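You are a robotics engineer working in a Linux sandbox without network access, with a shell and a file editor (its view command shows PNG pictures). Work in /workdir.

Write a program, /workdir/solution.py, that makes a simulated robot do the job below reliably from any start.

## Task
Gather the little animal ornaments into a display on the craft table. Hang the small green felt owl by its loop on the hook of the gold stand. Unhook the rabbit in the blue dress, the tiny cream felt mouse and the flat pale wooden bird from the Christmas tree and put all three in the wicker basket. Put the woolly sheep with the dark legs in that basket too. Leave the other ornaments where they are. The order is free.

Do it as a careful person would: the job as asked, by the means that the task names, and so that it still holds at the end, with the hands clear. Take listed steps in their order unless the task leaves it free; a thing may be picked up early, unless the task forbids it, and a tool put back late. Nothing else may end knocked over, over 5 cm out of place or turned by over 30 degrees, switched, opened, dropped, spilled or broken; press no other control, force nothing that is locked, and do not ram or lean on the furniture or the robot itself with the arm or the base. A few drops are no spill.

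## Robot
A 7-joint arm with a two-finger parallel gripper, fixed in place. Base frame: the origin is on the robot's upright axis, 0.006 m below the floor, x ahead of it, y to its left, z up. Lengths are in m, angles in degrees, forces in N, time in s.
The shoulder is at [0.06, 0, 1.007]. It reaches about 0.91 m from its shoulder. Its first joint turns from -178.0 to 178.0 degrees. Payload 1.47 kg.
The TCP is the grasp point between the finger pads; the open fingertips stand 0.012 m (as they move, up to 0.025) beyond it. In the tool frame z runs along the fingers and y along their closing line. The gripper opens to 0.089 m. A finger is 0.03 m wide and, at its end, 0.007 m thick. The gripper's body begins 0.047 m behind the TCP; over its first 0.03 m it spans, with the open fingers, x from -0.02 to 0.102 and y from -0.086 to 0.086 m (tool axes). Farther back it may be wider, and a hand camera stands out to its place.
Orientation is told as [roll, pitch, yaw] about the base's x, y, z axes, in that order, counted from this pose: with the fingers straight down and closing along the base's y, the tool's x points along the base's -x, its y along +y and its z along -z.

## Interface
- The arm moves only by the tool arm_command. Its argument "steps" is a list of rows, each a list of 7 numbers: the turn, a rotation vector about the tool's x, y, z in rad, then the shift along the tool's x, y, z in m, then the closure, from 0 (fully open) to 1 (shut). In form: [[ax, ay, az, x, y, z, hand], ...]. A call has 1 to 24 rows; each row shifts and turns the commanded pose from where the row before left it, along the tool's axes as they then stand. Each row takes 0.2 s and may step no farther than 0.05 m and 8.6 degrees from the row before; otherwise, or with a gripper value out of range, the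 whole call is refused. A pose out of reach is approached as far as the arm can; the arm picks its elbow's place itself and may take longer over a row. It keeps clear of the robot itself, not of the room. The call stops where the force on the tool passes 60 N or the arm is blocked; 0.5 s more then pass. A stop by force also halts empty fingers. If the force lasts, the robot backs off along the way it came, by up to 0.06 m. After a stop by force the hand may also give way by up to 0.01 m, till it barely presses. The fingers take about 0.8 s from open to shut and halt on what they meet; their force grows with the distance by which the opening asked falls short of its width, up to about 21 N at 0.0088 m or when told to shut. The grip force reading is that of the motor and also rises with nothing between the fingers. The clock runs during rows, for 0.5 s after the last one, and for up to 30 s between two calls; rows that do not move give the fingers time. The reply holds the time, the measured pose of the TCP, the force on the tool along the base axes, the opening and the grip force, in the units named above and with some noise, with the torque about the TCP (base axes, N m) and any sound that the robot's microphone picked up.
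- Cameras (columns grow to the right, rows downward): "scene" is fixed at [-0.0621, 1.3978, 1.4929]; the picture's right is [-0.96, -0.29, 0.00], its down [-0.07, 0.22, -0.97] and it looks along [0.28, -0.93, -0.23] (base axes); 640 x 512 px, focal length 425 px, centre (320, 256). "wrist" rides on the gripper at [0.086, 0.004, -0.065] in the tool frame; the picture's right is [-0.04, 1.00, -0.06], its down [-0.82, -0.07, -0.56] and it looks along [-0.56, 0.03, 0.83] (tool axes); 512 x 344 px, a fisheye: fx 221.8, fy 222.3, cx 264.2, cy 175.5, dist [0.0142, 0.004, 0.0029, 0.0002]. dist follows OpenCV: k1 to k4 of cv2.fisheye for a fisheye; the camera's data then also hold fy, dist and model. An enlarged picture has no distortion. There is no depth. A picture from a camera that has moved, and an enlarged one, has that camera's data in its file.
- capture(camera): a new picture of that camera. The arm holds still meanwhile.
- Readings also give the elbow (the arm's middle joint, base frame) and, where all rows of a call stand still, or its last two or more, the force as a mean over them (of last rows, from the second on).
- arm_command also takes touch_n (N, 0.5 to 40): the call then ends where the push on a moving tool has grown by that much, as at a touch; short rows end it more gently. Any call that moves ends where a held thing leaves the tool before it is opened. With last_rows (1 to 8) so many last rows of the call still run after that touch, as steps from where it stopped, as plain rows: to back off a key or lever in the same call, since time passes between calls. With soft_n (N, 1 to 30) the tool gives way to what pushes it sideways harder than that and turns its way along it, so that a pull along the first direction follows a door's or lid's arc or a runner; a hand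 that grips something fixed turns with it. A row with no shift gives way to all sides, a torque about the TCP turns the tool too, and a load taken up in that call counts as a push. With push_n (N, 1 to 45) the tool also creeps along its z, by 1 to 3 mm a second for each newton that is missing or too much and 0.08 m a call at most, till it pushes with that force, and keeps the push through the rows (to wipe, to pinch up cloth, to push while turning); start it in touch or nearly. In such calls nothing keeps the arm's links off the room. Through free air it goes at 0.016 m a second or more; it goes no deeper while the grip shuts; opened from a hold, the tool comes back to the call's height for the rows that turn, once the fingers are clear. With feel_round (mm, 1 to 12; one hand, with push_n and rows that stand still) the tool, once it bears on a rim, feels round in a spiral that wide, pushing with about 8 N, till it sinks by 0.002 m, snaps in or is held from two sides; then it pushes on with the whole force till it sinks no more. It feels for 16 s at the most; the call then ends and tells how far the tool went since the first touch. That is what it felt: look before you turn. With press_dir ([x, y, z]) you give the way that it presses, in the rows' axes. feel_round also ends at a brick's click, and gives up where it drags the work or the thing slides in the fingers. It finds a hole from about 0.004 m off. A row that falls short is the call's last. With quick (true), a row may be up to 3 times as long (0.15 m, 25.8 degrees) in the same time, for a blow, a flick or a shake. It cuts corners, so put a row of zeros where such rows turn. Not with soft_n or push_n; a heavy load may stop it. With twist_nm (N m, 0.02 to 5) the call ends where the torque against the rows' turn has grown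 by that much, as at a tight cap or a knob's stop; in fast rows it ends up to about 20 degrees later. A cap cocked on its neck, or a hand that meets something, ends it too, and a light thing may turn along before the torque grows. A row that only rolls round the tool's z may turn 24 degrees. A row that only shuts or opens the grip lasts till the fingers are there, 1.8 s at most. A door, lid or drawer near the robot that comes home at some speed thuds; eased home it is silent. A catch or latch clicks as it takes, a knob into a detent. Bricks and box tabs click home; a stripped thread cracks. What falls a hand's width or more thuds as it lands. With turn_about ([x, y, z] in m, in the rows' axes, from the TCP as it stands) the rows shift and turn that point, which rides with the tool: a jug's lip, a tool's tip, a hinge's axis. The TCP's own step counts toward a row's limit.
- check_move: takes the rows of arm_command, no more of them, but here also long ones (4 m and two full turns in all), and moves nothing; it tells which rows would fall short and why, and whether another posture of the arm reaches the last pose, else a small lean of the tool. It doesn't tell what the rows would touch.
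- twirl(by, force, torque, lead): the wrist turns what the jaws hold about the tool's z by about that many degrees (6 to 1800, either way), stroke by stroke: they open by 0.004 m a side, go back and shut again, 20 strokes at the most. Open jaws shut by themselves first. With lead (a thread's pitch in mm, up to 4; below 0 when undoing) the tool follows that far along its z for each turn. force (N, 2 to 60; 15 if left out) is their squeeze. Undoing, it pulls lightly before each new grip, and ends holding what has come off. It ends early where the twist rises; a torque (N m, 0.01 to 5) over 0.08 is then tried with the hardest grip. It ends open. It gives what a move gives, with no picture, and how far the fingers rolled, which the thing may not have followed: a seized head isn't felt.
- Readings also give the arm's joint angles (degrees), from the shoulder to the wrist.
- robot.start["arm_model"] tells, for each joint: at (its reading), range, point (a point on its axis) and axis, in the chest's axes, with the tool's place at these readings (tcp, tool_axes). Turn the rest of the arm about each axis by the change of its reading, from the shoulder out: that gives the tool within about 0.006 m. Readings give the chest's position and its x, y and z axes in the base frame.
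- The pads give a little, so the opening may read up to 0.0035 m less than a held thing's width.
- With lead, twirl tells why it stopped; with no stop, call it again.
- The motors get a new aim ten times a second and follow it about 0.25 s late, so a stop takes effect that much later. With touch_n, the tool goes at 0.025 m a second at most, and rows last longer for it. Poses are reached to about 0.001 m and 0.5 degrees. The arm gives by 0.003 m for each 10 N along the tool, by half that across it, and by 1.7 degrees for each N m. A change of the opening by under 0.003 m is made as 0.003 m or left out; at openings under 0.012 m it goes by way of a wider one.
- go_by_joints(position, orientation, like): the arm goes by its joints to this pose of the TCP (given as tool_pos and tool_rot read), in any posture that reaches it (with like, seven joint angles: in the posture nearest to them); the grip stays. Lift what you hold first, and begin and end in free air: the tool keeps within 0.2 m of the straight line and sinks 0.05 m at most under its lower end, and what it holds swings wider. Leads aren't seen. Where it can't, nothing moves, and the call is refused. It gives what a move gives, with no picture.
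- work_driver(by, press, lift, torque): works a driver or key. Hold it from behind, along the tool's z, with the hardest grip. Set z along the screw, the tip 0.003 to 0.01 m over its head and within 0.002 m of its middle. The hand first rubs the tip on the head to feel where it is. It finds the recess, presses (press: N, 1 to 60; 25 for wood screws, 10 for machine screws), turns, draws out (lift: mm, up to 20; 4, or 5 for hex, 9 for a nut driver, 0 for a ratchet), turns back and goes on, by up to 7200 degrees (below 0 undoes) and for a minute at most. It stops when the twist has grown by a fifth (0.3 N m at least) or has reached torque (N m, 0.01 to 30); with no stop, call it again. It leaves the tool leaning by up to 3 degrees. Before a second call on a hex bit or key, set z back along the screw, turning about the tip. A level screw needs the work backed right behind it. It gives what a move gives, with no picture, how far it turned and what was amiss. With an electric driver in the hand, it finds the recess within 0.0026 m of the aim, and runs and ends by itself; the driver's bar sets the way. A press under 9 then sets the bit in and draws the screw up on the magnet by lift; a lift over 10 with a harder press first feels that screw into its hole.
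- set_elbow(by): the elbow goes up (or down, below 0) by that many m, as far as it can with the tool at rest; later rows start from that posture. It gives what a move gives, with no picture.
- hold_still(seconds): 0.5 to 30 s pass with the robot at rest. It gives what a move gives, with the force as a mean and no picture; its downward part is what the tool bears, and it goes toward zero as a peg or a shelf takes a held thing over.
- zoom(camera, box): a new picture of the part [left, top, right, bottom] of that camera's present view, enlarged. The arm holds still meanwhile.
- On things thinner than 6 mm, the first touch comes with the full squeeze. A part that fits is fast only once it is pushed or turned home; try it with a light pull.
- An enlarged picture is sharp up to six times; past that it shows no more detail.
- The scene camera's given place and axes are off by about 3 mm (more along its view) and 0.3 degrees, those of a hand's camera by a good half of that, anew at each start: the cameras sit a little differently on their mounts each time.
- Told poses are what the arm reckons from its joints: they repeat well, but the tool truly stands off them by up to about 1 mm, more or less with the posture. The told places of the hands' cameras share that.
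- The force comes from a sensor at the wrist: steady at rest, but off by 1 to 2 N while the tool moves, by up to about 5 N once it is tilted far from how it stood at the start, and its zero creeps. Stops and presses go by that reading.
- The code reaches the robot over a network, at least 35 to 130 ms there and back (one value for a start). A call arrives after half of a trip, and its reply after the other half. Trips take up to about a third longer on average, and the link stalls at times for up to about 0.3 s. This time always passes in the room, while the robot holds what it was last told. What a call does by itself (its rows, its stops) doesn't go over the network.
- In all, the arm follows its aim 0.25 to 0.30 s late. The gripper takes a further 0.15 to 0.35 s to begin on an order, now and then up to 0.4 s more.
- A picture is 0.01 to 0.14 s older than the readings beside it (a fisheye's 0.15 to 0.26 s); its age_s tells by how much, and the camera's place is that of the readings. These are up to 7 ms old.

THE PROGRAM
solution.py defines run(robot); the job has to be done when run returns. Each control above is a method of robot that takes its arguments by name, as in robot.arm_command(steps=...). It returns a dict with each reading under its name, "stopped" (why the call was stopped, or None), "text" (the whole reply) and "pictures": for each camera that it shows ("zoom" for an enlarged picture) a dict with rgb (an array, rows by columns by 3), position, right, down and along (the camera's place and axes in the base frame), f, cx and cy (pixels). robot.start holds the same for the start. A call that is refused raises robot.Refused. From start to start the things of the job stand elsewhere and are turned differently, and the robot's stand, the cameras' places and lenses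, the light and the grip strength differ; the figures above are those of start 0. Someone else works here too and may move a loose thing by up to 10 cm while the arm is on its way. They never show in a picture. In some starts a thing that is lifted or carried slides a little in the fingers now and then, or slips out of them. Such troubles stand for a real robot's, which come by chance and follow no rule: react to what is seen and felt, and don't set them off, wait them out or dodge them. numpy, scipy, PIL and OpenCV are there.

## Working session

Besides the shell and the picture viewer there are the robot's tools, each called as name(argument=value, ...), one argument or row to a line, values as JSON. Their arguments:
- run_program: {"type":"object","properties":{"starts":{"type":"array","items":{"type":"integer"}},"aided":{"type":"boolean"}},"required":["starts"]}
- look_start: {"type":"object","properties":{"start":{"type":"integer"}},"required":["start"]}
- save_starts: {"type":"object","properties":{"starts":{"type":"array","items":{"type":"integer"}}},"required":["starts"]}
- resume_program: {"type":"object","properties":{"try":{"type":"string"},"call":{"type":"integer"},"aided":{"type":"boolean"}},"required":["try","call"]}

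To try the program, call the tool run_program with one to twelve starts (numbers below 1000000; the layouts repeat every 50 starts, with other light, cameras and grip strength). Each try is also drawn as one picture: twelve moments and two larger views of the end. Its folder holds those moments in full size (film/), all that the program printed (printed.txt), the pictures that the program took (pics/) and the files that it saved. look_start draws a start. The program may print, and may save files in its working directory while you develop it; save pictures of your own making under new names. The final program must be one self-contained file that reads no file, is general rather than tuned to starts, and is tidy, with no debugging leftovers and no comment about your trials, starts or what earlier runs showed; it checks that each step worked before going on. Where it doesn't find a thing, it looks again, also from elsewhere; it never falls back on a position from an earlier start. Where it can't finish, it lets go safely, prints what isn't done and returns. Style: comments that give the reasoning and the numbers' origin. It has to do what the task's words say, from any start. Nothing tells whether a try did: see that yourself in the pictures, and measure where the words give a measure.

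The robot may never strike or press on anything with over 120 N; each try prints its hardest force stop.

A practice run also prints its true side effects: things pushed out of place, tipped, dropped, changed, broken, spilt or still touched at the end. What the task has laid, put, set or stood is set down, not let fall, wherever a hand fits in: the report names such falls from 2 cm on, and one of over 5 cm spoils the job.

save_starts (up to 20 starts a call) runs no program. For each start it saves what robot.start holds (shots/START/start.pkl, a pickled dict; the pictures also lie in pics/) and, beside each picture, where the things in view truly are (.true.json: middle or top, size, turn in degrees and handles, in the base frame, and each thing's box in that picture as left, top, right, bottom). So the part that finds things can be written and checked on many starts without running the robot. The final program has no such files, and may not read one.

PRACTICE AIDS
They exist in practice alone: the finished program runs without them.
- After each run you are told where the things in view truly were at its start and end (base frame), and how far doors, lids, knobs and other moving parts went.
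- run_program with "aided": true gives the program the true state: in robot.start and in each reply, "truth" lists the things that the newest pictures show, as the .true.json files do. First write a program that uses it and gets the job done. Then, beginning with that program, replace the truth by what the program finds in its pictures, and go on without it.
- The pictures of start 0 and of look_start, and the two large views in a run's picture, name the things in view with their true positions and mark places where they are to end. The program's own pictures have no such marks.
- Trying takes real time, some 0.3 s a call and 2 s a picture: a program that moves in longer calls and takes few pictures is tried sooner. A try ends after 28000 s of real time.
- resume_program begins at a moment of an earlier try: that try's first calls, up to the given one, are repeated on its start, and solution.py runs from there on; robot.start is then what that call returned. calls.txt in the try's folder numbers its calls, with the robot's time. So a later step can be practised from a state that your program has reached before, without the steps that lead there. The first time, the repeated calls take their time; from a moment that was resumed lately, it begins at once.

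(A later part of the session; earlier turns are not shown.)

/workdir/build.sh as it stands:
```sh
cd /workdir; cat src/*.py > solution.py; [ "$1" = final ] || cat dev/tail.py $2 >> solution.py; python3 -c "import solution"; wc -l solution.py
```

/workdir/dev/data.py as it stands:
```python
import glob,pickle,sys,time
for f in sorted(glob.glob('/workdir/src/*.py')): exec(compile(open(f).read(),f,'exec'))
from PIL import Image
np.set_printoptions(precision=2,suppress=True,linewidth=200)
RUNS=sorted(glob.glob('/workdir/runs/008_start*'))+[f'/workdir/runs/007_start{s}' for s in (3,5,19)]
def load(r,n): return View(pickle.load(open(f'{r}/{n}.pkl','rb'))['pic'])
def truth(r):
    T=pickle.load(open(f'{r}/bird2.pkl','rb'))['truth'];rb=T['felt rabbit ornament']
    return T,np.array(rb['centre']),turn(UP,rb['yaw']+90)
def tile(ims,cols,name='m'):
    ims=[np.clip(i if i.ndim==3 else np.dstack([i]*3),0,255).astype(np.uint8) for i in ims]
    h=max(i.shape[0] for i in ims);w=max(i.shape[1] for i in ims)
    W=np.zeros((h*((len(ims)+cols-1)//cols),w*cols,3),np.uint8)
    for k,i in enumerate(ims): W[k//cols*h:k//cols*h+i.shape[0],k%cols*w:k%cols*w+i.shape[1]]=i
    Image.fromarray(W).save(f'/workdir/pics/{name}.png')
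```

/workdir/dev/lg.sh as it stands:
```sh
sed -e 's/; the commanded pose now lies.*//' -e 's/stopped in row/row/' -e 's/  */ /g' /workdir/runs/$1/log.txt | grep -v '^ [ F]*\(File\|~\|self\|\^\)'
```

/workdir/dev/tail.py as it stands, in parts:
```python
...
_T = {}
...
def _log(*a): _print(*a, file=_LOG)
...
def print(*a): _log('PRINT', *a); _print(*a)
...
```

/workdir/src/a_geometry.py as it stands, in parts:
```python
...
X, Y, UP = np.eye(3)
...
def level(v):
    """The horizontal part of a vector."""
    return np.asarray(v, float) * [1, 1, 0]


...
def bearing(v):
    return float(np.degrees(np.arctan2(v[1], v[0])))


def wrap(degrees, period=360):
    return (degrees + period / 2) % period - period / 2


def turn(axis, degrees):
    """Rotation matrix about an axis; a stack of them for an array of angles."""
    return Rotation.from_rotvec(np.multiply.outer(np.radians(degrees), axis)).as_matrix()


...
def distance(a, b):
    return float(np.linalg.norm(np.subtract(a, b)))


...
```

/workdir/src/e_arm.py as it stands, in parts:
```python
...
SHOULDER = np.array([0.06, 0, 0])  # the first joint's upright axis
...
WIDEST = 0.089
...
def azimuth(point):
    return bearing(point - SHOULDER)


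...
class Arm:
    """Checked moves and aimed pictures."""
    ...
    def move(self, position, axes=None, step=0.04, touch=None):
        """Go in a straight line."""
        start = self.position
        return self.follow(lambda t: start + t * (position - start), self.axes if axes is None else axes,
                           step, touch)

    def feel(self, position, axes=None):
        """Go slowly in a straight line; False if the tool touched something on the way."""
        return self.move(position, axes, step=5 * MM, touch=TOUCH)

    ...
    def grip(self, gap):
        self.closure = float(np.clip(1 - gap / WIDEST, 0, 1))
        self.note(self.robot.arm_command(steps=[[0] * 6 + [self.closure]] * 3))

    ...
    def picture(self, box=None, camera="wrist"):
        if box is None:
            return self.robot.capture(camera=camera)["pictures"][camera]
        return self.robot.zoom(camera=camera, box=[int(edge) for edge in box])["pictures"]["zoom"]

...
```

View /workdir/pics/m.png

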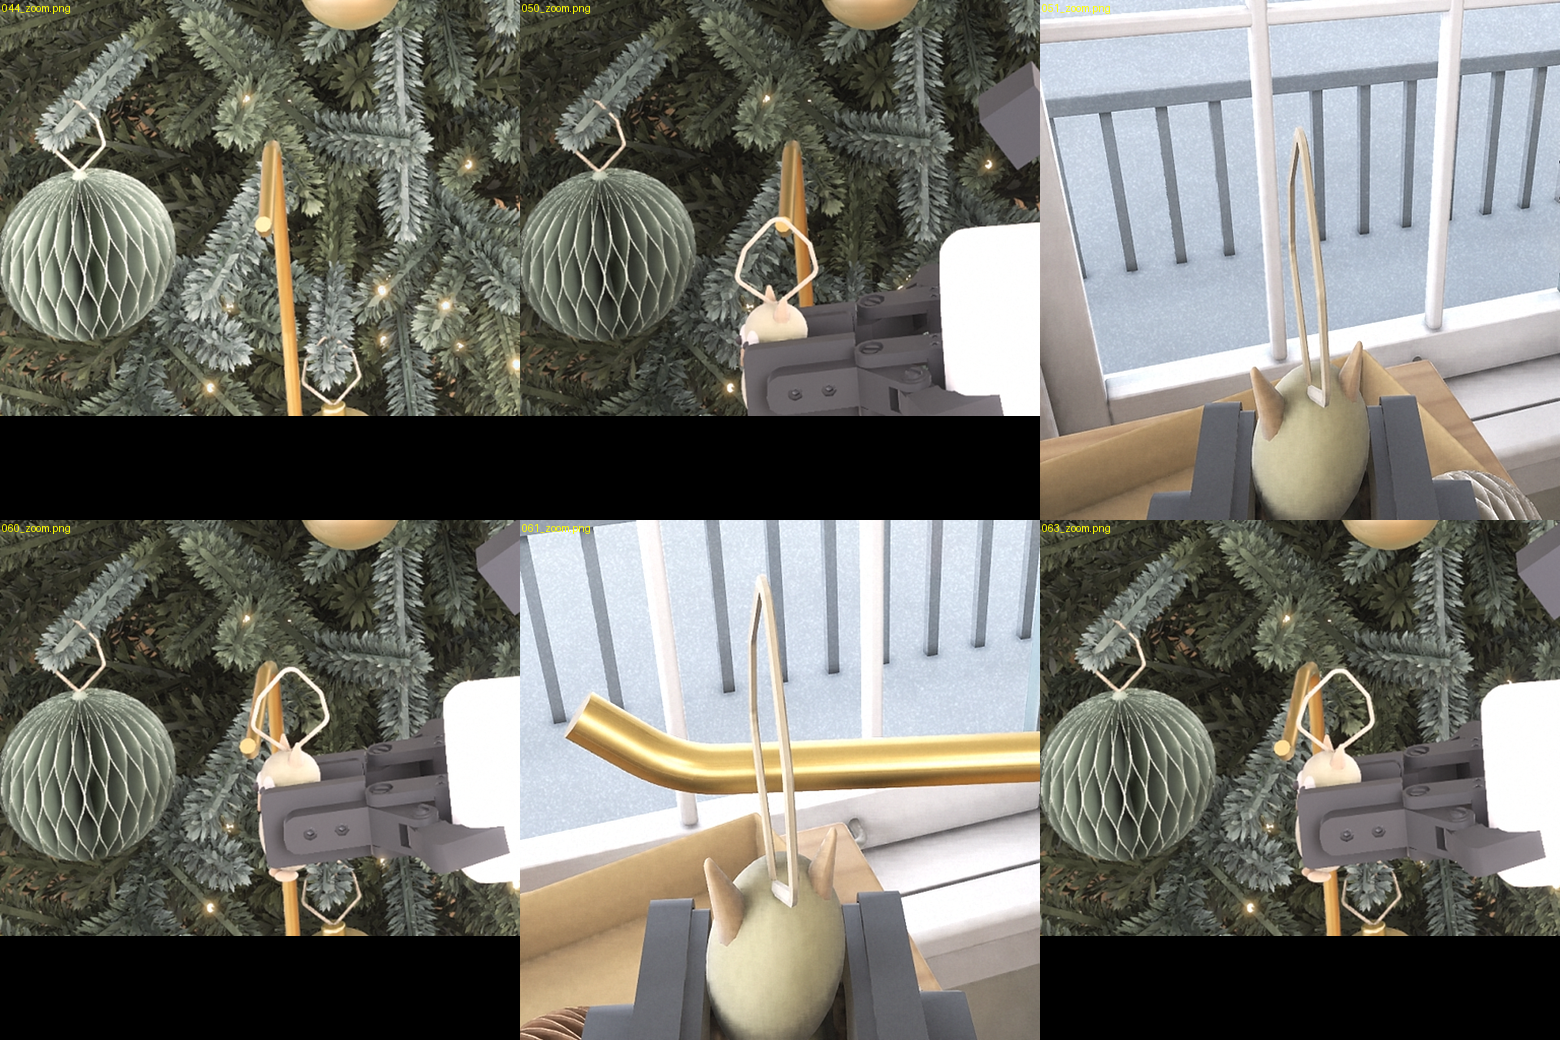

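View /workdir/runs/017_start2/film.png

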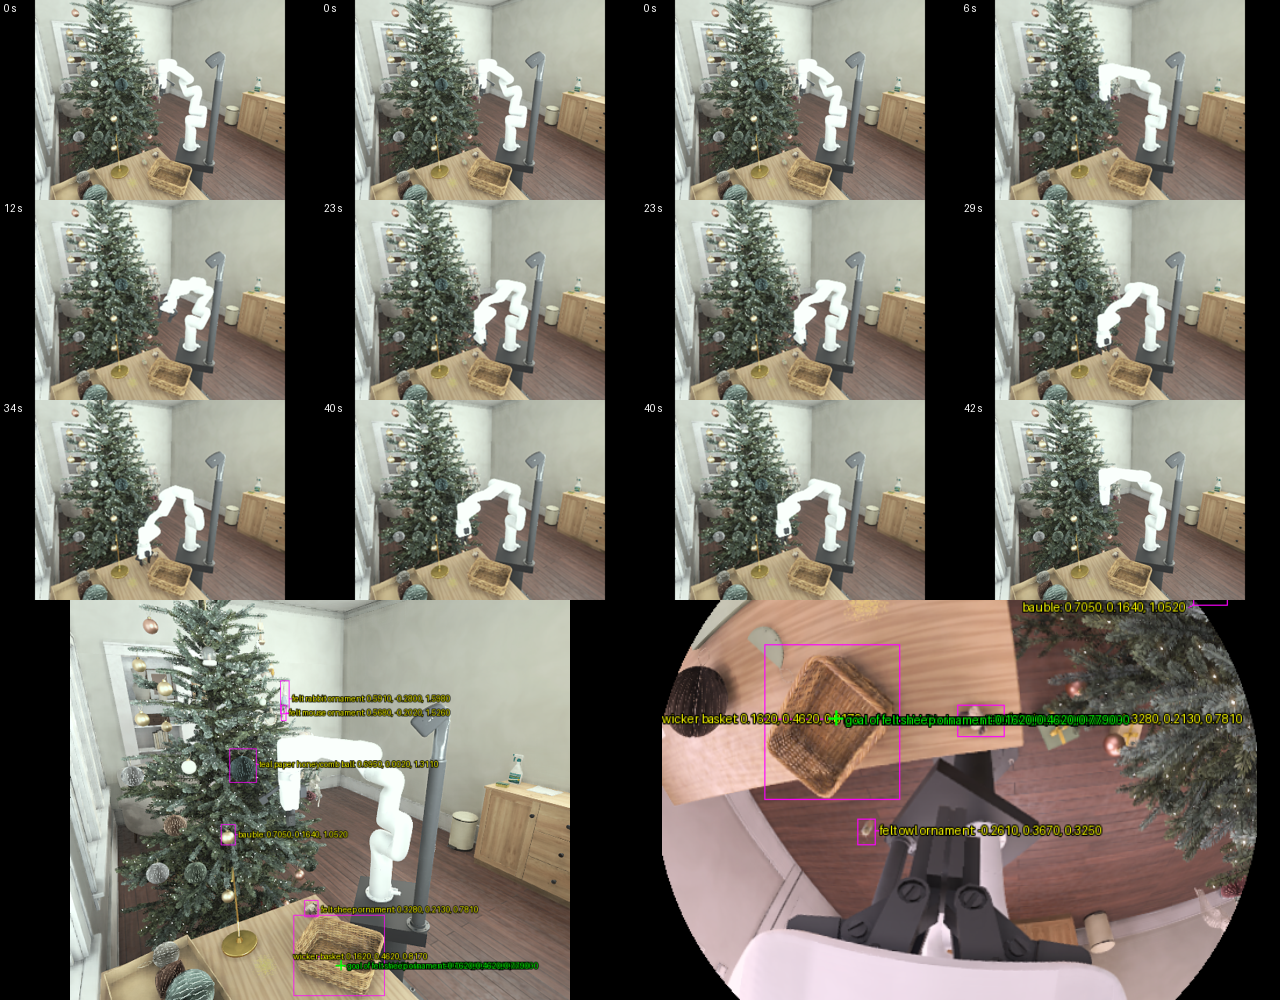

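```bash
cd /workdir && cat dev/kin.py; ls shots | tr '\n' ' '; ls shots/0 shots/0/pics; python3 - <<'E'
import json,glob,pickle,numpy as np
np.set_printoptions(precision=3,suppress=True,linewidth=200)
s=pickle.load(open('shots/0/start.pkl','rb'));print(s.keys());print(s['arm_model'])
t=json.load(open(glob.glob('shots/0/pics/*scene*.true.json')[0]));print(json.dumps(t)[:3000])
E
```

```text
from lib import *
import json
from scipy.optimize import least_squares
M=pickle.load(open('/workdir/shots/0/start.pkl','rb'))['arm_model']
CH=np.array([0,0,1.007])
def fk(q,pts=False):
    R=np.eye(3);t=np.zeros(3);P=[]
    for i in range(7):
        P.append(R@M['point'][i]+t+CH)
        Ri=turn(M['axis'][i],q[i]-M['at'][i]);p=np.array(M['point'][i])
        t=t+R@(p-Ri@p);R=R@Ri
    out=R@M['tcp']+t+CH,R@np.array(M['tool_axes']).T
    return (*out,np.array(P)) if pts else out
def ik(p,R,like):
    like=np.array(like,float);rg=np.array(M['range'])
    def f(q):
        a,b=fk(q);return np.r_[(a-p)*1000,Rotation.from_matrix(b.T@R).as_rotvec()*300,(q-like)*0.01]
    s=least_squares(f,like,bounds=(rg[:,0],rg[:,1]));return s.x,np.linalg.norm(s.fun[:6])
def truth(s):
    T={}
    for c in ('scene','wrist'):
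        for t in json.load(open(f'/workdir/shots/{s}/pics/000_{c}.true.json'))['things']: T[t['name']]=t
    r=T['felt rabbit ornament'];return T,np.array(r['centre']),turn(UP,r['yaw']+90)
if __name__=='__main__':
    np.set_printoptions(precision=2,suppress=True,linewidth=200)
    print(fk([60.5,-40.4,5.2,114.3,-107.1,91.5,68.9])); print(fk([0]*7,True))
    for s in (0,2,3,8,10,15,19):
        T,O,Q=truth(s);print(s)
        hk=T['display stand hook']
        for n,P,d in (('mouse',O+Q@[.041,.076,-.1],Q@heading(-55)),('rab',O+Q@[0,0,-.04],Q@heading(-45)),('bird',O+Q@[.004,.1,-.218],Q@heading(-95)),('hook',np.array(hk['top'])-.06*UP,heading(hk['yaw']+180))):
            az=np.degrees(np.arctan2(P[1],P[0]-.06))
            for back in (0.15,0):
                q,e=ik(P-back*d,tool_axes(d,UP),[az,-20,0,90,0,20 if n!='hook' else -40,0]);print('  ',n,back,q.round(),round(e,1),end='')
            print()
0 1 10 11 12 13 14 15 16 17 18 19 2 20 21 22 23 24 25 26 27 28 29 3 4 5 6 7 8 9 shots/0:
pics
start.pkl

shots/0/pics:
000_scene.json
000_scene.png
000_scene.true.json
000_wrist.json
000_wrist.png
000_wrist.true.json
dict_keys(['stopped', 'text', 't', 'tool_pos', 'tool_rot', 'ft_force', 'ft_torque', 'finger_gap', 'grip_force', 'joint angles', 'elbow', 'chest position', 'chest axes', 'pictures', 'arm_model'])
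{'at': [51.6, -34.87, -21.25, 99.93, -12.98, 112.6, -151.14], 'range': [[-175.0, 175.0], [-116.0, 118.0], [-175.0, 175.0], [-3.0, 181.0], [-175.0, 175.0], [-95.0, 178.0], [-175.0, 175.0]], 'point': [[0.06, 0.0, 0.0], [0.06, 0.0, 0.0], [-0.0441, -0.1313, 0.2404], [-0.0042, -0.1116, 0.2684], [0.2559, 0.0118, 0.4694], [0.2559, 0.0118, 0.4694], [0.3224, 0.0484, 0.3724]], 'axis': [[0.0, 0.0, 1.0], [-0.7837, 0.6212, 0.0], [-0.3552, -0.4481, 0.8204], [-0.5457, 0.812, 0.2072], [0.8089, 0.4457, 0.3835], [-0.4825, 0.8759, -0.0002], [-0.0006, -0.0006, -1.0]], 'slides': [False, False, False, False, False, False, False], 'tcp': [0.3223, 0.0483, 0.2226], 'tool_axes': [[-1.0, 0.0002, 0.0006], [0.0002, 1.0, -0.0006], [-0.0006, -0.0006, -1.0]]}
{"time_s": 0.0, "things": [{"name": "felt owl ornament", "centre": [0.328, 0.457, 0.779], "size": [0.032, 0.031, 0.087], "yaw": 53.0, "tilt": 84, "foot_top_z": [0.753, 0.806], "box": [272, 417, 291, 440]}, {"name": "display stand hook", "top": [0.444, 0.634, 1.068], "size": [0.016, 0.06], "yaw": -121.0}, {"name": "wooden bird ornament", "centre": [0.522, -0.063, 1.397], "size": [0.059, 0.024, 0.066], "yaw": -39.0, "tilt": 0, "foot_top_z": [1.364, 1.43], "box": [275, 174, 283, 193]}, {"name": "wicker basket", "centre": [0.071, 0.564, 0.814], "size": [0.263, 0.187, 0.096], "yaw": 137.0, "tilt": 0, "foot_top_z": [0.766, 0.862], "box": [309, 407, 433, 512]}, {"name": "felt rabbit ornament", "centre": [0.587, -0.119, 1.596], "size": [0.048, 0.047, 0.165], "yaw": -39.0, "tilt": 0, "foot_top_z": [1.514, 1.678], "box": [261, 104, 273, 150]}, {"name": "felt mouse ornament", "centre": [0.556, -0.043, 1.524], "size": [0.024, 0.025, 0.073], "yaw": -39.0, "tilt": 1, "foot_top_z": [1.487, 1.56], "box": [265, 137, 270, 158]}, {"name": "felt sheep ornament", "centre":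 [0.272, 0.344, 0.779], "size": [0.051, 0.037, 0.085], "yaw": 58.0, "tilt": 84, "foot_top_z": [0.745, 0.812], "box": [302, 399, 323, 420]}, {"name": "large lace bow", "centre": [0.443, -0.175, 1.133], "size": [0.117, 0.042, 0.201], "yaw": -39.0, "tilt": 0, "foot_top_z": [1.032, 1.233], "box": [300, 225, 316, 276]}, {"name": "large ribbon bow", "centre": [0.474, -0.251, 1.245], "size": [0.114, 0.041, 0.156], "yaw": -39.0, "tilt": 0, "foot_top_z": [1.167, 1.323], "box": [302, 205, 314, 235]}, {"name": "teal paper honeycomb ball", "centre": [0.662, 0.172, 1.309], "size": [0.114, 0.114, 0.155], "yaw": -39.0, "tilt": 0, "foot_top_z": [1.231, 1.387], "box": [195, 191, 231, 239]}, {"name": "pink paper honeycomb drop", "centre": [0.511, -0.239, 1.07], "size": [0.082, 0.083, 0.107], "yaw": -39.0, "tilt": 0, "foot_top_z": [1.017, 1.123], "box": [290, 248, 309, 271]}, {"name": "knitted skate ornament", "centre": [0.543, -0.292, 1.331], "size": [0.146, 0.119, 0.2], "yaw": -39.0, "tilt": 0, "foot_top_z": [1.231, 1.431], "box": [284, 172, 307, 219]}]}
```

```bash
cd /workdir/dev && cat > t_stats.py <<'E'
from data import *
import json
def T0(s):
    T={}
    for c in ('scene','wrist'):
        for t in json.load(open(f'/workdir/shots/{s}/pics/000_{c}.true.json'))['things']: T[t['name']]=t
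    return T
if __name__=='__main__':
  for s in range(30):
    T=T0(s);eye=np.array(pickle.load(open(f'/workdir/shots/{s}/start.pkl','rb'))['pictures']['scene']['position'])
    rb=T['felt rabbit ornament'];O,Q=np.array(rb['centre']),turn(UP,rb['yaw']+90)
    o=[]
    for n in ('felt owl ornament','felt sheep ornament','wicker basket','display stand hook'):
        if n not in T: o.append('-'*30);continue
        p=np.array(T[n].get('centre') or T[n]['top']);q=Q.T@(p-O)
        o.append('az%4.0f r%.2f (%.2f %.2f) y%4.0f'%(azimuth(p),distance(level(p),SHOULDER),q[0],q[1],wrap(T[n]['yaw']-azimuth(p))))
    h=T['display stand hook'];print('%2d'%s,*o,'cam %4.0f'%wrap(bearing(eye-h['top'])-(h['yaw']-90)),'sh',(Q.T@(SHOULDER-O))[:2],sep=' | ')
E
python3 t_stats.py
```

```text
 0 | az  60 r0.53 (0.28 0.56) y  -7 | az  58 r0.40 (0.16 0.54) y  -0 | az  89 r0.56 (0.21 0.83) y  48 | az  59 r0.74 (0.50 0.59) y-180 | cam  -25 | sh | [-0.24  0.48]
 1 | az  43 r0.56 (0.29 0.56) y   1 | az  40 r0.44 (0.17 0.53) y   5 | az  73 r0.59 (0.24 0.86) y-132 | az  48 r0.77 (0.49 0.62) y-170 | cam  -41 | sh | [-0.27  0.56]
 2 | az  44 r0.46 (0.28 0.56) y   2 | az  38 r0.34 (0.16 0.53) y  10 | az  78 r0.47 (0.22 0.83) y -88 | az  48 r0.66 (0.49 0.61) y 160 | cam    3 | sh | [-0.18  0.57]
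 3 | az   2 r0.47 (0.29 0.56) y   1 | az  -3 r0.35 (0.17 0.54) y   8 | az  40 r0.52 (0.24 0.89) y-105 | az   5 r0.66 (0.48 0.59) y-163 | cam  -32 | sh | [-0.18  0.57]
 4 | az   2 r0.48 (0.29 0.56) y  -1 | az  -2 r0.36 (0.17 0.53) y   5 | az  36 r0.57 (0.28 0.88) y  44 | az   3 r0.69 (0.51 0.58) y 180 | cam   34 | sh | [-0.19  0.55]
 5 | az  -1 r0.47 (0.28 0.57) y  -0 | az  -5 r0.35 (0.16 0.54) y   6 | az  41 r0.56 (0.23 0.94) y-127 | az   3 r0.70 (0.51 0.61) y 158 | cam   21 | sh | [-0.19  0.56]
 6 | az  48 r0.56 (0.28 0.57) y   2 | az  46 r0.43 (0.15 0.54) y   7 | az  74 r0.58 (0.23 0.81) y-130 | az  49 r0.75 (0.47 0.59) y-178 | cam    8 | sh | [-0.28  0.54]
 7 | az  45 r0.46 (0.29 0.56) y   3 | az  40 r0.34 (0.17 0.53) y   7 | az  73 r0.47 (0.24 0.79) y-120 | az  48 r0.65 (0.48 0.60) y-174 | cam  -22 | sh | [-0.17  0.57]
 8 | az   8 r0.56 (0.28 0.56) y  -3 | az   6 r0.44 (0.16 0.54) y  -0 | az  33 r0.53 (0.18 0.77) y-131 | az   8 r0.76 (0.49 0.59) y-173 | cam   -6 | sh | [-0.27  0.5 ]
 9 | az  47 r0.51 (0.28 0.56) y  -7 | az  45 r0.39 (0.16 0.54) y  -3 | az  77 r0.56 (0.21 0.83) y -45 | az  48 r0.71 (0.48 0.61) y 167 | cam   -0 | sh | [-0.22  0.49]
10 | az  59 r0.68 (0.29 0.56) y  -9 | az  58 r0.56 (0.16 0.53) y  -6 | az  80 r0.69 (0.21 0.80) y -94 | az  60 r0.86 (0.46 0.60) y-174 | cam  -26 | sh | [-0.39  0.45]
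11 | az  47 r0.48 (0.28 0.57) y  -6 | az  44 r0.36 (0.16 0.54) y  -1 | az  80 r0.54 (0.21 0.86) y-127 | az  49 r0.68 (0.47 0.62) y 180 | cam  -19 | sh | [-0.2   0.51]
12 | az  43 r0.61 (0.28 0.57) y  -4 | az  41 r0.49 (0.16 0.54) y   1 | az  74 r0.67 (0.22 0.91) y-113 | az  44 r0.79 (0.46 0.60) y-173 | cam    6 | sh | [-0.33  0.51]
13 | az   4 r0.48 (0.29 0.56) y   1 | az  -0 r0.36 (0.17 0.53) y   6 | az  37 r0.46 (0.19 0.81) y 130 | az   8 r0.69 (0.50 0.61) y 156 | cam   15 | sh | [-0.19  0.56]
14 | az   2 r0.51 (0.28 0.57) y  -4 | az  -1 r0.39 (0.16 0.54) y   1 | az  32 r0.56 (0.23 0.84) y  71 | az   1 r0.74 (0.51 0.58) y 162 | cam   10 | sh | [-0.23  0.52]
15 | az  40 r0.49 (0.29 0.56) y   6 | az  34 r0.37 (0.17 0.53) y  13 | az  80 r0.51 (0.22 0.89) y -30 | az  43 r0.68 (0.48 0.58) y-160 | cam  -36 | sh | [-0.2  0.6]
16 | az  46 r0.58 (0.29 0.56) y   1 | az  43 r0.46 (0.17 0.54) y   4 | az  72 r0.54 (0.18 0.80) y  59 | az  50 r0.78 (0.48 0.62) y 168 | cam   31 | sh | [-0.29  0.53]
17 | az   0 r0.50 (0.29 0.56) y  -0 | az  -3 r0.38 (0.16 0.53) y   4 | az  30 r0.51 (0.22 0.81) y-115 | az   4 r0.71 (0.49 0.62) y-167 | cam   25 | sh | [-0.22  0.55]
18 | az  44 r0.47 (0.28 0.56) y  -0 | az  41 r0.35 (0.16 0.54) y   3 | az  71 r0.48 (0.23 0.78) y-103 | az  45 r0.69 (0.50 0.58) y 167 | cam  -16 | sh | [-0.19  0.54]
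19 | az  54 r0.47 (0.28 0.57) y  -7 | az  53 r0.35 (0.16 0.54) y  -4 | az  94 r0.64 (0.24 0.97) y -39 | az  56 r0.68 (0.49 0.62) y-176 | cam  -32 | sh | [-0.18  0.49]
20 | az  46 r0.52 (0.29 0.56) y  -2 | az  44 r0.39 (0.16 0.54) y   4 | az  72 r0.49 (0.19 0.77) y  55 | az  48 r0.71 (0.47 0.61) y-174 | cam  -33 | sh | [-0.23  0.52]
21 | az  50 r0.52 (0.29 0.56) y  -1 | az  47 r0.40 (0.17 0.54) y   4 | az  77 r0.54 (0.22 0.80) y-146 | az  51 r0.72 (0.48 0.59) y 159 | cam  144 | sh | [-0.24  0.53]
22 | az  44 r0.47 (0.29 0.56) y   2 | az  38 r0.35 (0.17 0.53) y  11 | az  77 r0.51 (0.25 0.84) y -47 | az  49 r0.67 (0.49 0.62) y 162 | cam  -13 | sh | [-0.18  0.58]
23 | az  -3 r0.47 (0.28 0.57) y   2 | az  -8 r0.35 (0.16 0.54) y   9 | az  19 r0.44 (0.22 0.73) y 153 | az   1 r0.71 (0.52 0.61) y 161 | cam  -13 | sh | [-0.19  0.58]
24 | az  41 r0.49 (0.28 0.57) y  -0 | az  37 r0.37 (0.16 0.54) y   6 | az  83 r0.62 (0.24 0.98) y  29 | az  43 r0.70 (0.49 0.59) y-178 | cam    3 | sh | [-0.21  0.55]
25 | az  54 r0.52 (0.28 0.57) y  -8 | az  53 r0.40 (0.16 0.54) y  -4 | az  92 r0.64 (0.19 0.96) y-136 | az  55 r0.74 (0.49 0.62) y-176 | cam  -16 | sh | [-0.24  0.48]
26 | az  -3 r0.49 (0.29 0.56) y   2 | az  -8 r0.37 (0.17 0.54) y   8 | az  23 r0.47 (0.22 0.77) y  69 | az   1 r0.68 (0.47 0.61) y-166 | cam  -58 | sh | [-0.2   0.57]
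27 | az  55 r0.59 (0.28 0.57) y  -5 | az  53 r0.47 (0.16 0.54) y  -1 | az  89 r0.67 (0.21 0.93) y  35 | az  54 r0.80 (0.49 0.58) y 175 | cam   29 | sh | [-0.31  0.51]
28 | az  46 r0.49 (0.28 0.57) y  -2 | az  43 r0.37 (0.16 0.54) y   3 | az  71 r0.45 (0.18 0.75) y  59 | az  45 r0.71 (0.50 0.58) y-177 | cam  -22 | sh | [-0.21  0.53]
29 | az  50 r0.55 (0.29 0.56) y  -1 | az  47 r0.43 (0.17 0.53) y   4 | az  81 r0.57 (0.22 0.86) y-156 | az  52 r0.76 (0.50 0.59) y-180 | cam   32 | sh | [-0.26  0.55]
```

```bash
cd /workdir/dev && cat > t_moved.py <<'E'
from data import *
import sys
for r in sorted(glob.glob('/workdir/runs/'+sys.argv[1])):
    first={};told=set()
    for f in sorted(glob.glob(r+'/[0-9]*.pkl')):
        T=pickle.load(open(f,'rb')).get('truth') or {}
        for n,t in T.items():
            p=np.array(t.get('centre') or t['top'])
            if n in first and distance(p,first[n])>0.006 and n not in told:
                told.add(n);print(r[14:],f.split('/')[-1],n,(p-first[n]).round(3))
            first.setdefault(n,p)
E
python3 t_moved.py '01*' | grep -v 'look_at_stand_w.pkl felt owl'; python3 - <<'E'
from data import *
ims=[]
for r in sorted(glob.glob('/workdir/runs/017_*'))[:6]:
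    for f in sorted(glob.glob(r+'/*look_down*.pkl'))[:2]+glob.glob(r+'/*pick_up*.pkl'):
        im=pickle.load(open(f,'rb'))['pic']['rgb'];ims.append(cv2.resize(np.array(im),(330,330),interpolation=cv2.INTER_AREA))
print(np.shape(im))
tile(ims,6)
E
```

```text
010_start14 018_look_down_w.pkl bauble [-0.34  0.01 -0.3 ]
010_start14 029_look_at_basket_w.pkl felt sheep ornament [0.02 0.3  0.25]
010_start14 108_unhook_w.pkl felt mouse ornament [-0.03  0.04  0.01]
010_start14 142_unhook_w.pkl wooden bird ornament [-0.03  0.04  0.01]
010_start50 016_survey_table_w.pkl bauble [-0.14 -0.02 -0.3 ]
010_start50 029_look_at_basket_w.pkl felt sheep ornament [-0.24  0.17  0.25]
010_start50 108_unhook_w.pkl felt mouse ornament [-0.05 -0.    0.01]
010_start50 142_unhook_w.pkl wooden bird ornament [-0.05 -0.01  0.01]
011_start10 018_look_down_w.pkl bauble [-0.19 -0.13 -0.4 ]
011_start10 029_look_at_basket_w.pkl felt sheep ornament [-0.22  0.15  0.25]
011_start10 125_unhook_w.pkl felt mouse ornament [-0.05 -0.01  0.01]
011_start14 018_look_down_w.pkl bauble [-0.22  0.07 -0.4 ]
011_start14 029_look_at_basket_w.pkl felt sheep ornament [0.02 0.31 0.25]
011_start14 125_unhook_w.pkl felt mouse ornament [-0.03  0.04  0.01]
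011_start14 159_unhook_w.pkl wooden bird ornament [-0.03  0.04  0.01]
011_start14 193_unhook_w.pkl felt rabbit ornament [0.01 0.   0.01]
011_start21 018_look_down_w.pkl bauble [-0.23 -0.25 -0.3 ]
011_start21 029_look_at_basket_w.pkl felt sheep ornament [-0.21  0.17  0.25]
011_start21 125_unhook_w.pkl felt mouse ornament [-0.05 -0.    0.01]
011_start21 159_unhook_w.pkl wooden bird ornament [-0.05  0.    0.01]
011_start21 193_unhook_w.pkl felt rabbit ornament [-0.04 -0.03  0.01]
011_start53 018_look_down_w.pkl bauble [-0.34 -0.02 -0.3 ]
011_start53 029_look_at_basket_w.pkl felt sheep ornament [-0.02  0.36  0.24]
011_start53 125_unhook_w.pkl felt mouse ornament [-0.03  0.04  0.01]
011_start53 159_unhook_w.pkl wooden bird ornament [-0.03  0.04  0.01]
012_start14 007_st_w.pkl felt owl ornament [-0.01 -0.01 -0.  ]
013_start10 082_st_w.pkl felt owl ornament [ 0.01 -0.    0.  ]
014_start14 017_st_w.pkl felt owl ornament [0.   0.01 0.  ]
014_start14 047_st_w.pkl bauble [-0.04 -0.04  0.26]
015_start14 022__run_w.pkl felt owl ornament [-0.01 -0.02 -0.  ]
017_start1 020_look_down_w.pkl bauble [-0.25 -0.23 -0.3 ]
017_start11 020_look_down_w.pkl bauble [-0.26 -0.22 -0.3 ]
017_start2 020_look_down_w.pkl bauble [-0.23 -0.24 -0.3 ]
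017_start4 020_look_down_w.pkl bauble [-0.34 -0.01 -0.3 ]
017_start5 020_look_down_w.pkl bauble [-0.34  0.   -0.3 ]
017_start6 020_look_down_w.pkl bauble [-0.23 -0.25 -0.3 ]
017_start64 020_look_down_w.pkl bauble [-0.34  0.01 -0.3 ]
017_start64 052_measure_s.pkl display stand hook [ 0.01 -0.    0.  ]
017_start7 020_look_down_w.pkl bauble [-0.2  -0.12 -0.4 ]
017_start8 020_look_down_w.pkl bauble [-0.34 -0.02 -0.3 ]
017_start9 020_look_down_w.pkl bauble [-0.26 -0.21 -0.3 ]
(512, 512, 3)
```

View /workdir/pics/m.png

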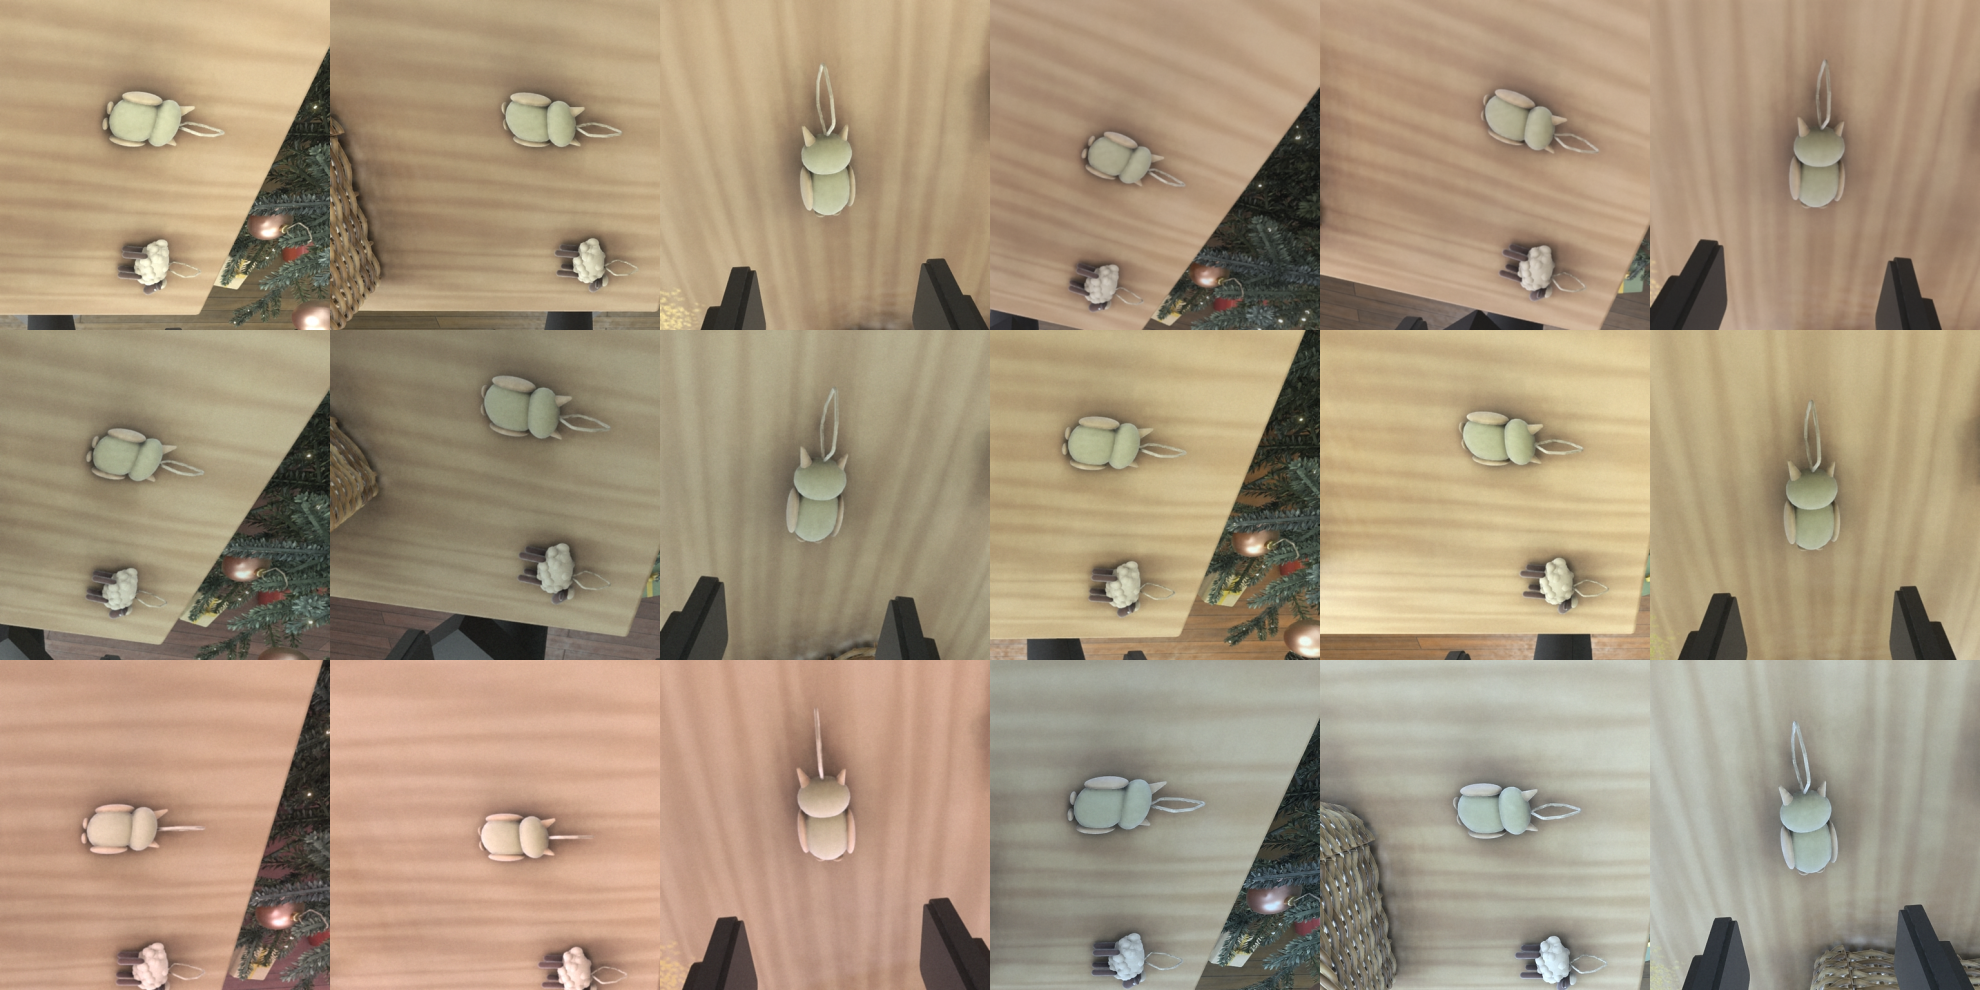

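```bash
cd /workdir && for s in 53 14 21; do sh dev/lg.sh 011_start$s | awk '/Hanging kind=rabbit/{c++} c>=3' | head -14 | cut -c1-190; done; cd dev; python3 - <<'E'
from data import *
ims=[]
for s in (53,14,21):
    for f in sorted(glob.glob(f'/workdir/runs/011_start{s}/*unhook*.pkl'))[-6:]:
        im=np.array(pickle.load(open(f,'rb'))['pic']['rgb'])
        if im.shape[0]==344: im=im[:,90:434]
        ims.append(cv2.resize(im,(330,330),interpolation=cv2.INTER_AREA))
tile(ims,6)
E
```

```text
 FIT Hanging kind=rabbit knot=[ 0.266 -0.559 1.636] plate_yaw=248.25 loop_yaw=-3.99 body=0.57 loop=0.54
186 unhook:901 t340 [ 0.181 -0.511 1.553] [ 37 -55 -48 65 -35 52 -19] [-1.3 -4.3 2.2] 0.0747
188 unhook:903 t345 [ 0.26 -0.555 1.552] [ 54 -49 -59 53 -36 49 -21] [-1.3 -4.4 2.3] 0.0747
PRINT short rabbit [ 0.001 0.001 -0. ]
190 unhook:906 t347 [ 0.257 -0.555 1.555] [ 54 -49 -60 52 -36 49 -20] [-3. -8. 8.4] 0.0271
191 unhook:908 t348 [ 0.257 -0.556 1.555] [ 54 -49 -60 52 -36 49 -20] [-2.4 -6. 2.9] 0.0248 row 1: TOUCH
192 unhook:909 t349 [ 0.258 -0.555 1.555] [ 54 -48 -60 51 -36 49 -20] [-1.2 -5.9 3.7] 0.0248 row 2: TOUCH
194 unhook:911 t350 [ 0.258 -0.555 1.555] [ 54 -48 -60 52 -36 49 -21] [-1.1 -4.2 2.1] 0.0248 row 2: TOUCH
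195 to_table:747 t351 [ 0.234 -0.508 1.565] [ 37 -51 -50 72 -48 39 -2] [-2.1 -7.7 1. ] 0.0292 stops so far: 1, the hardest at 72 N row 3: the force on the tool passed its limit at 72 N (the 
Traceback (most recent call last):
186 unhook:901 t335 [ 0.174 -0.487 1.546] [ 33 -59 -43 73 -38 51 -16] [ 0.5 -1.5 2.5] 0.0748
188 unhook:903 t339 [ 0.252 -0.532 1.546] [ 46 -52 -54 64 -39 46 -16] [ 0.1 -1.4 2.4] 0.0748
PRINT short rabbit [ 0. 0. -0.]
190 unhook:906 t341 [ 0.251 -0.532 1.547] [ 46 -52 -54 64 -39 46 -16] [-0.1 -3. 6.8] 0.0272
191 unhook:908 t342 [ 0.251 -0.532 1.546] [ 46 -52 -54 64 -39 46 -16] [ 0.2 -2.7 2.7] 0.0232 row 1: TOUCH
192 unhook:909 t344 [ 0.242 -0.53 1.547] [ 45 -53 -53 64 -39 47 -17] [ 0.6 -1.7 3.3] 0.0216 row 4: TOUCH
194 unhook:911 t345 [ 0.243 -0.53 1.547] [ 45 -53 -53 64 -39 47 -17] [ 1. -1.4 4.8] 0.0212 row 2: TOUCH
195 to_table:747 t347 [ 0.187 -0.37 1.514] [ -5 -57 -27 108 -64 39 31] [ 1. -1.3 1.6] 0.0108 row 5: the held thing left the tool; the commanded pose is now the measured one
Traceback (most recent call last):
186 unhook:901 t325 [ 0.504 -0.232 1.546] [ 62 -41 -56 75 8 45 -38] [ 4.8 -3. -0.3] 0.0749
188 unhook:903 t329 [ 0.588 -0.202 1.546] [ 81 -34 -71 66 8 40 -38] [ 4.6 -2.8 -0.9] 0.0749
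PRINT short rabbit [-0. -0.001 0. ]
190 unhook:906 t332 [ 0.587 -0.203 1.548] [ 81 -34 -71 65 8 40 -38] [ 4.5 -3.8 4.7] 0.0256
191 unhook:908 t333 [ 0.589 -0.201 1.558] [ 85 -33 -74 61 7 43 -37] [ 4.8 -2.6 -1.2] 0.0256
192 unhook:909 t336 [ 0.551 -0.235 1.557] [ 77 -36 -69 62 8 47 -39] [ 4.6 -2.5 -0.8] 0.0256
194 unhook:911 t339 [ 0.504 -0.251 1.557] [ 67 -39 -61 67 8 49 -39] [ 4.6 -2.5 -0.8] 0.0256
195 to_table:747 t341 [ 0.331 -0.153 1.5 ] [-20 -57 -4 122 -18 26 12] [ 4.2 -0.3 -1.7] 0.0253
196 to_table:748 t344 [0.373 0.179 1.5 ] [ 27 -45 1 110 3 35 -2] [ 4.2 -2.8 -0.5] 0.0253
197 to_table:749 t347 [0.379 0.271 1.22 ] [ 30 -4 10 79 1 105 0] [-0.3 -0.2 0.1] 0.0253
198 straighten:634 t348 [0.38 0.271 1.22 ] [ 30 -4 10 79 1 105 0] [ 0.1 0.1 -0.1] 0.0253
 FIT Lying kind=basket likeness=0.54 middle=[0.179 0.516 0.852] yaw=288.65 origin=[0.179 0.516 0.852]
 FIT Lying kind=basket likeness=0.54 middle=[0.177 0.519 0.846] yaw=288.01 origin=[0.177 0.519 0.846]
```

View /workdir/pics/m.png

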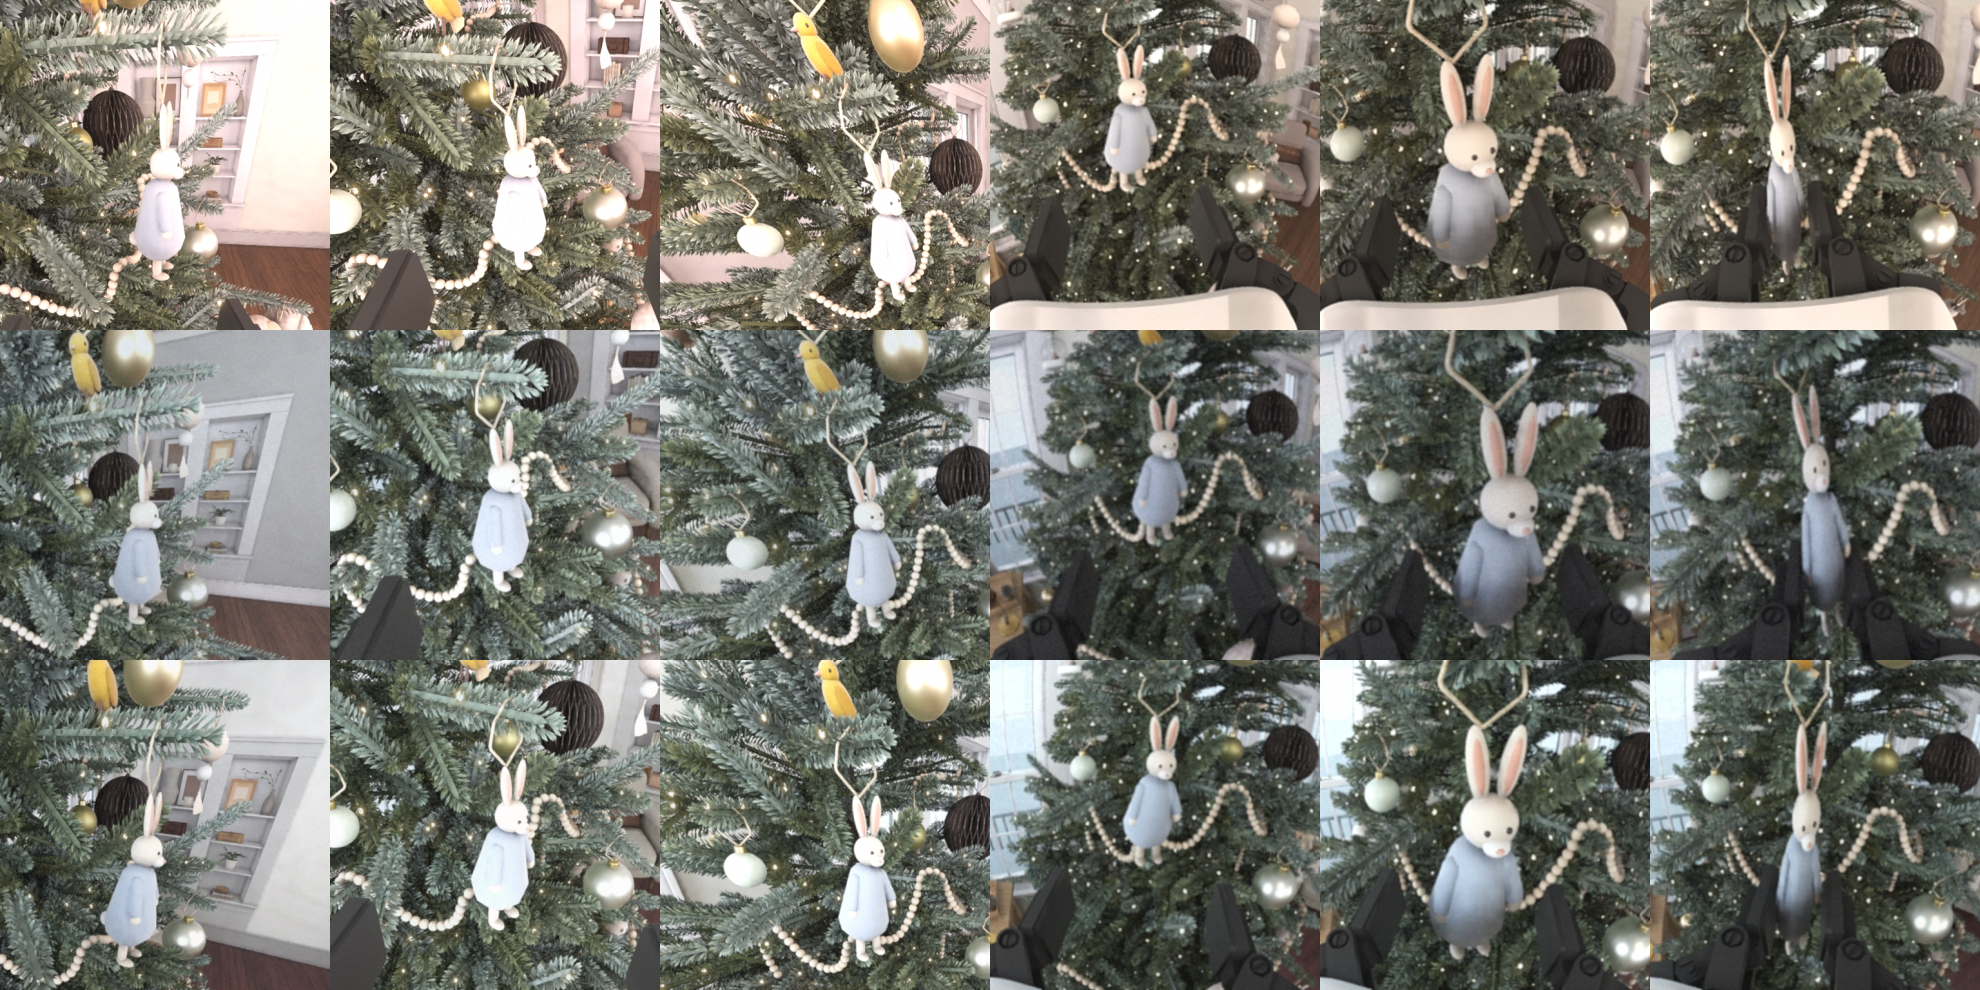

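```bash
cd /workdir && grep -n '^ *18[6-9]\b' runs/011_start53/calls.txt | cut -c1-150; cat > dev/x2.py <<'E'

def print(*a): _log('PRINT', *a)
def _run(robot):
    arm = Arm(robot)
    arm.closure = 1 - 0.075 / WIDEST
    def st(tag):
        r = robot.hold_still(seconds=0.5); arm.picture(); t = _T['felt rabbit ornament']
        print(tag, 'gap', r['finger_gap'], 'gf', r['grip_force'], 'F', r['ft_force'], t['centre'], t['size'], t['yaw'], t.get('tilt'))
    st('open')
    for g in (0.048, 0.044, 0.040, 0.036, 0.032, 0.028):
        arm.grip(g); st(g)
    arm.grip(0.075); robot.hold_still(seconds=5); st('open')
    p = arm.position.copy(); z = arm.axes[:, 2]
    arm.move(p - 0.05 * z); arm.move(p - 0.05 * z + 0.05 * UP); print(arm.feel(p + 0.05 * UP)); st('head')
    for g in (0.04, 0.032, 0.028, 0.024, 0.020, 0.016):
        arm.grip(g); st(g)
    print(robot.check_move(steps=[[0,0,0,0,0,0.6,0]]))
E
sh build.sh dev dev/x2.py
```

```text
186:186 340.4 s arm_command
187:187 340.5 s capture
188:188 344.8 s arm_command
189:189 344.9 s capture
1045 solution.py
```

resume_program(
  try="011_start53",
  call=188,
  aided=true,
)

```text
start 53: the program ran to its end; ended at 380 s after 29 calls; force stops 0; side effects: none; picture: runs/018_start53/film.png
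truly, at the start (base frame, m): felt owl ornament middle [0.524, 0.017, 0.772], turned 4.0 degrees; display stand hook top [0.719, 0.054, 1.061], turned -158.0 degrees; wicker basket middle [0.461, 0.336, 0.807], turned -65.0 degrees; felt rabbit ornament middle [0.268, -0.561, 1.589], turned -87.0 degrees; felt mouse ornament middle [0.303, -0.487, 1.517], turned -87.0 degrees; felt sheep ornament middle [0.405, -0.019, 0.771], turned 5.0 degrees
truly, at the end (base frame, m): felt owl ornament middle [0.713, 0.057, 1.022], turned 147.0 degrees; display stand hook top [0.715, 0.054, 1.061], turned -157.0 degrees; wooden bird ornament middle [0.483, 0.272, 0.799], turned 102.0 degrees; wicker basket middle [0.462, 0.337, 0.807], turned -65.0 degrees; felt rabbit ornament middle [0.272, -0.56, 1.589], turned -90.0 degrees; felt mouse ornament middle [0.494, 0.308, 0.779], turned 169.0 degrees; felt sheep ornament middle [0.452, 0.345, 0.779], turned 117.0 degrees; felt bird ornament middle [0.312, -0.583, 1.709], turned -87.0 degrees; mint bauble middle [0.394, -0.515, 1.584], turned -87.0 degrees; small gold bauble middle [0.304, -0.661, 1.743], turned -87.0 degrees; small bead garland middle [0.338, -0.655, 1.484]; mottled silver bauble middle [0.227, -0.729, 1.471], turned -87.0 degrees; felt dove ornament middle [0.397, -0.514, 1.808], turned -87.0 degrees; olive bauble middle [0.418, -0.76, 1.606], turned -87.0 degrees; wooden carousel ornament middle [0.338, -0.646, 1.885], turned -87.0 degrees; knitted skate ornament middle [0.109, -0.644, 1.324], turned -87.0 degrees
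truly, parts that move: green fold-out ornament cover turns from 0 (shut) to 355 (open) degrees: -0 at the start, -0 to -0 on the way, -0 at the end
~~~~~~~^^^^^^^^^^^^^^^^^^^^^^^^^^^^^^^^^^^^^^^^^^^^^^^^^^^^^^^^^^^^^^^^^^^^^^^^^^^^^^^
                       step, touch)
                       ^^^^^^^^^^^^
  File "solution.py", line 608, in follow
    raise Trouble("the arm fell short of a pose")
<run_path>.Trouble: the arm fell short of a pose
```

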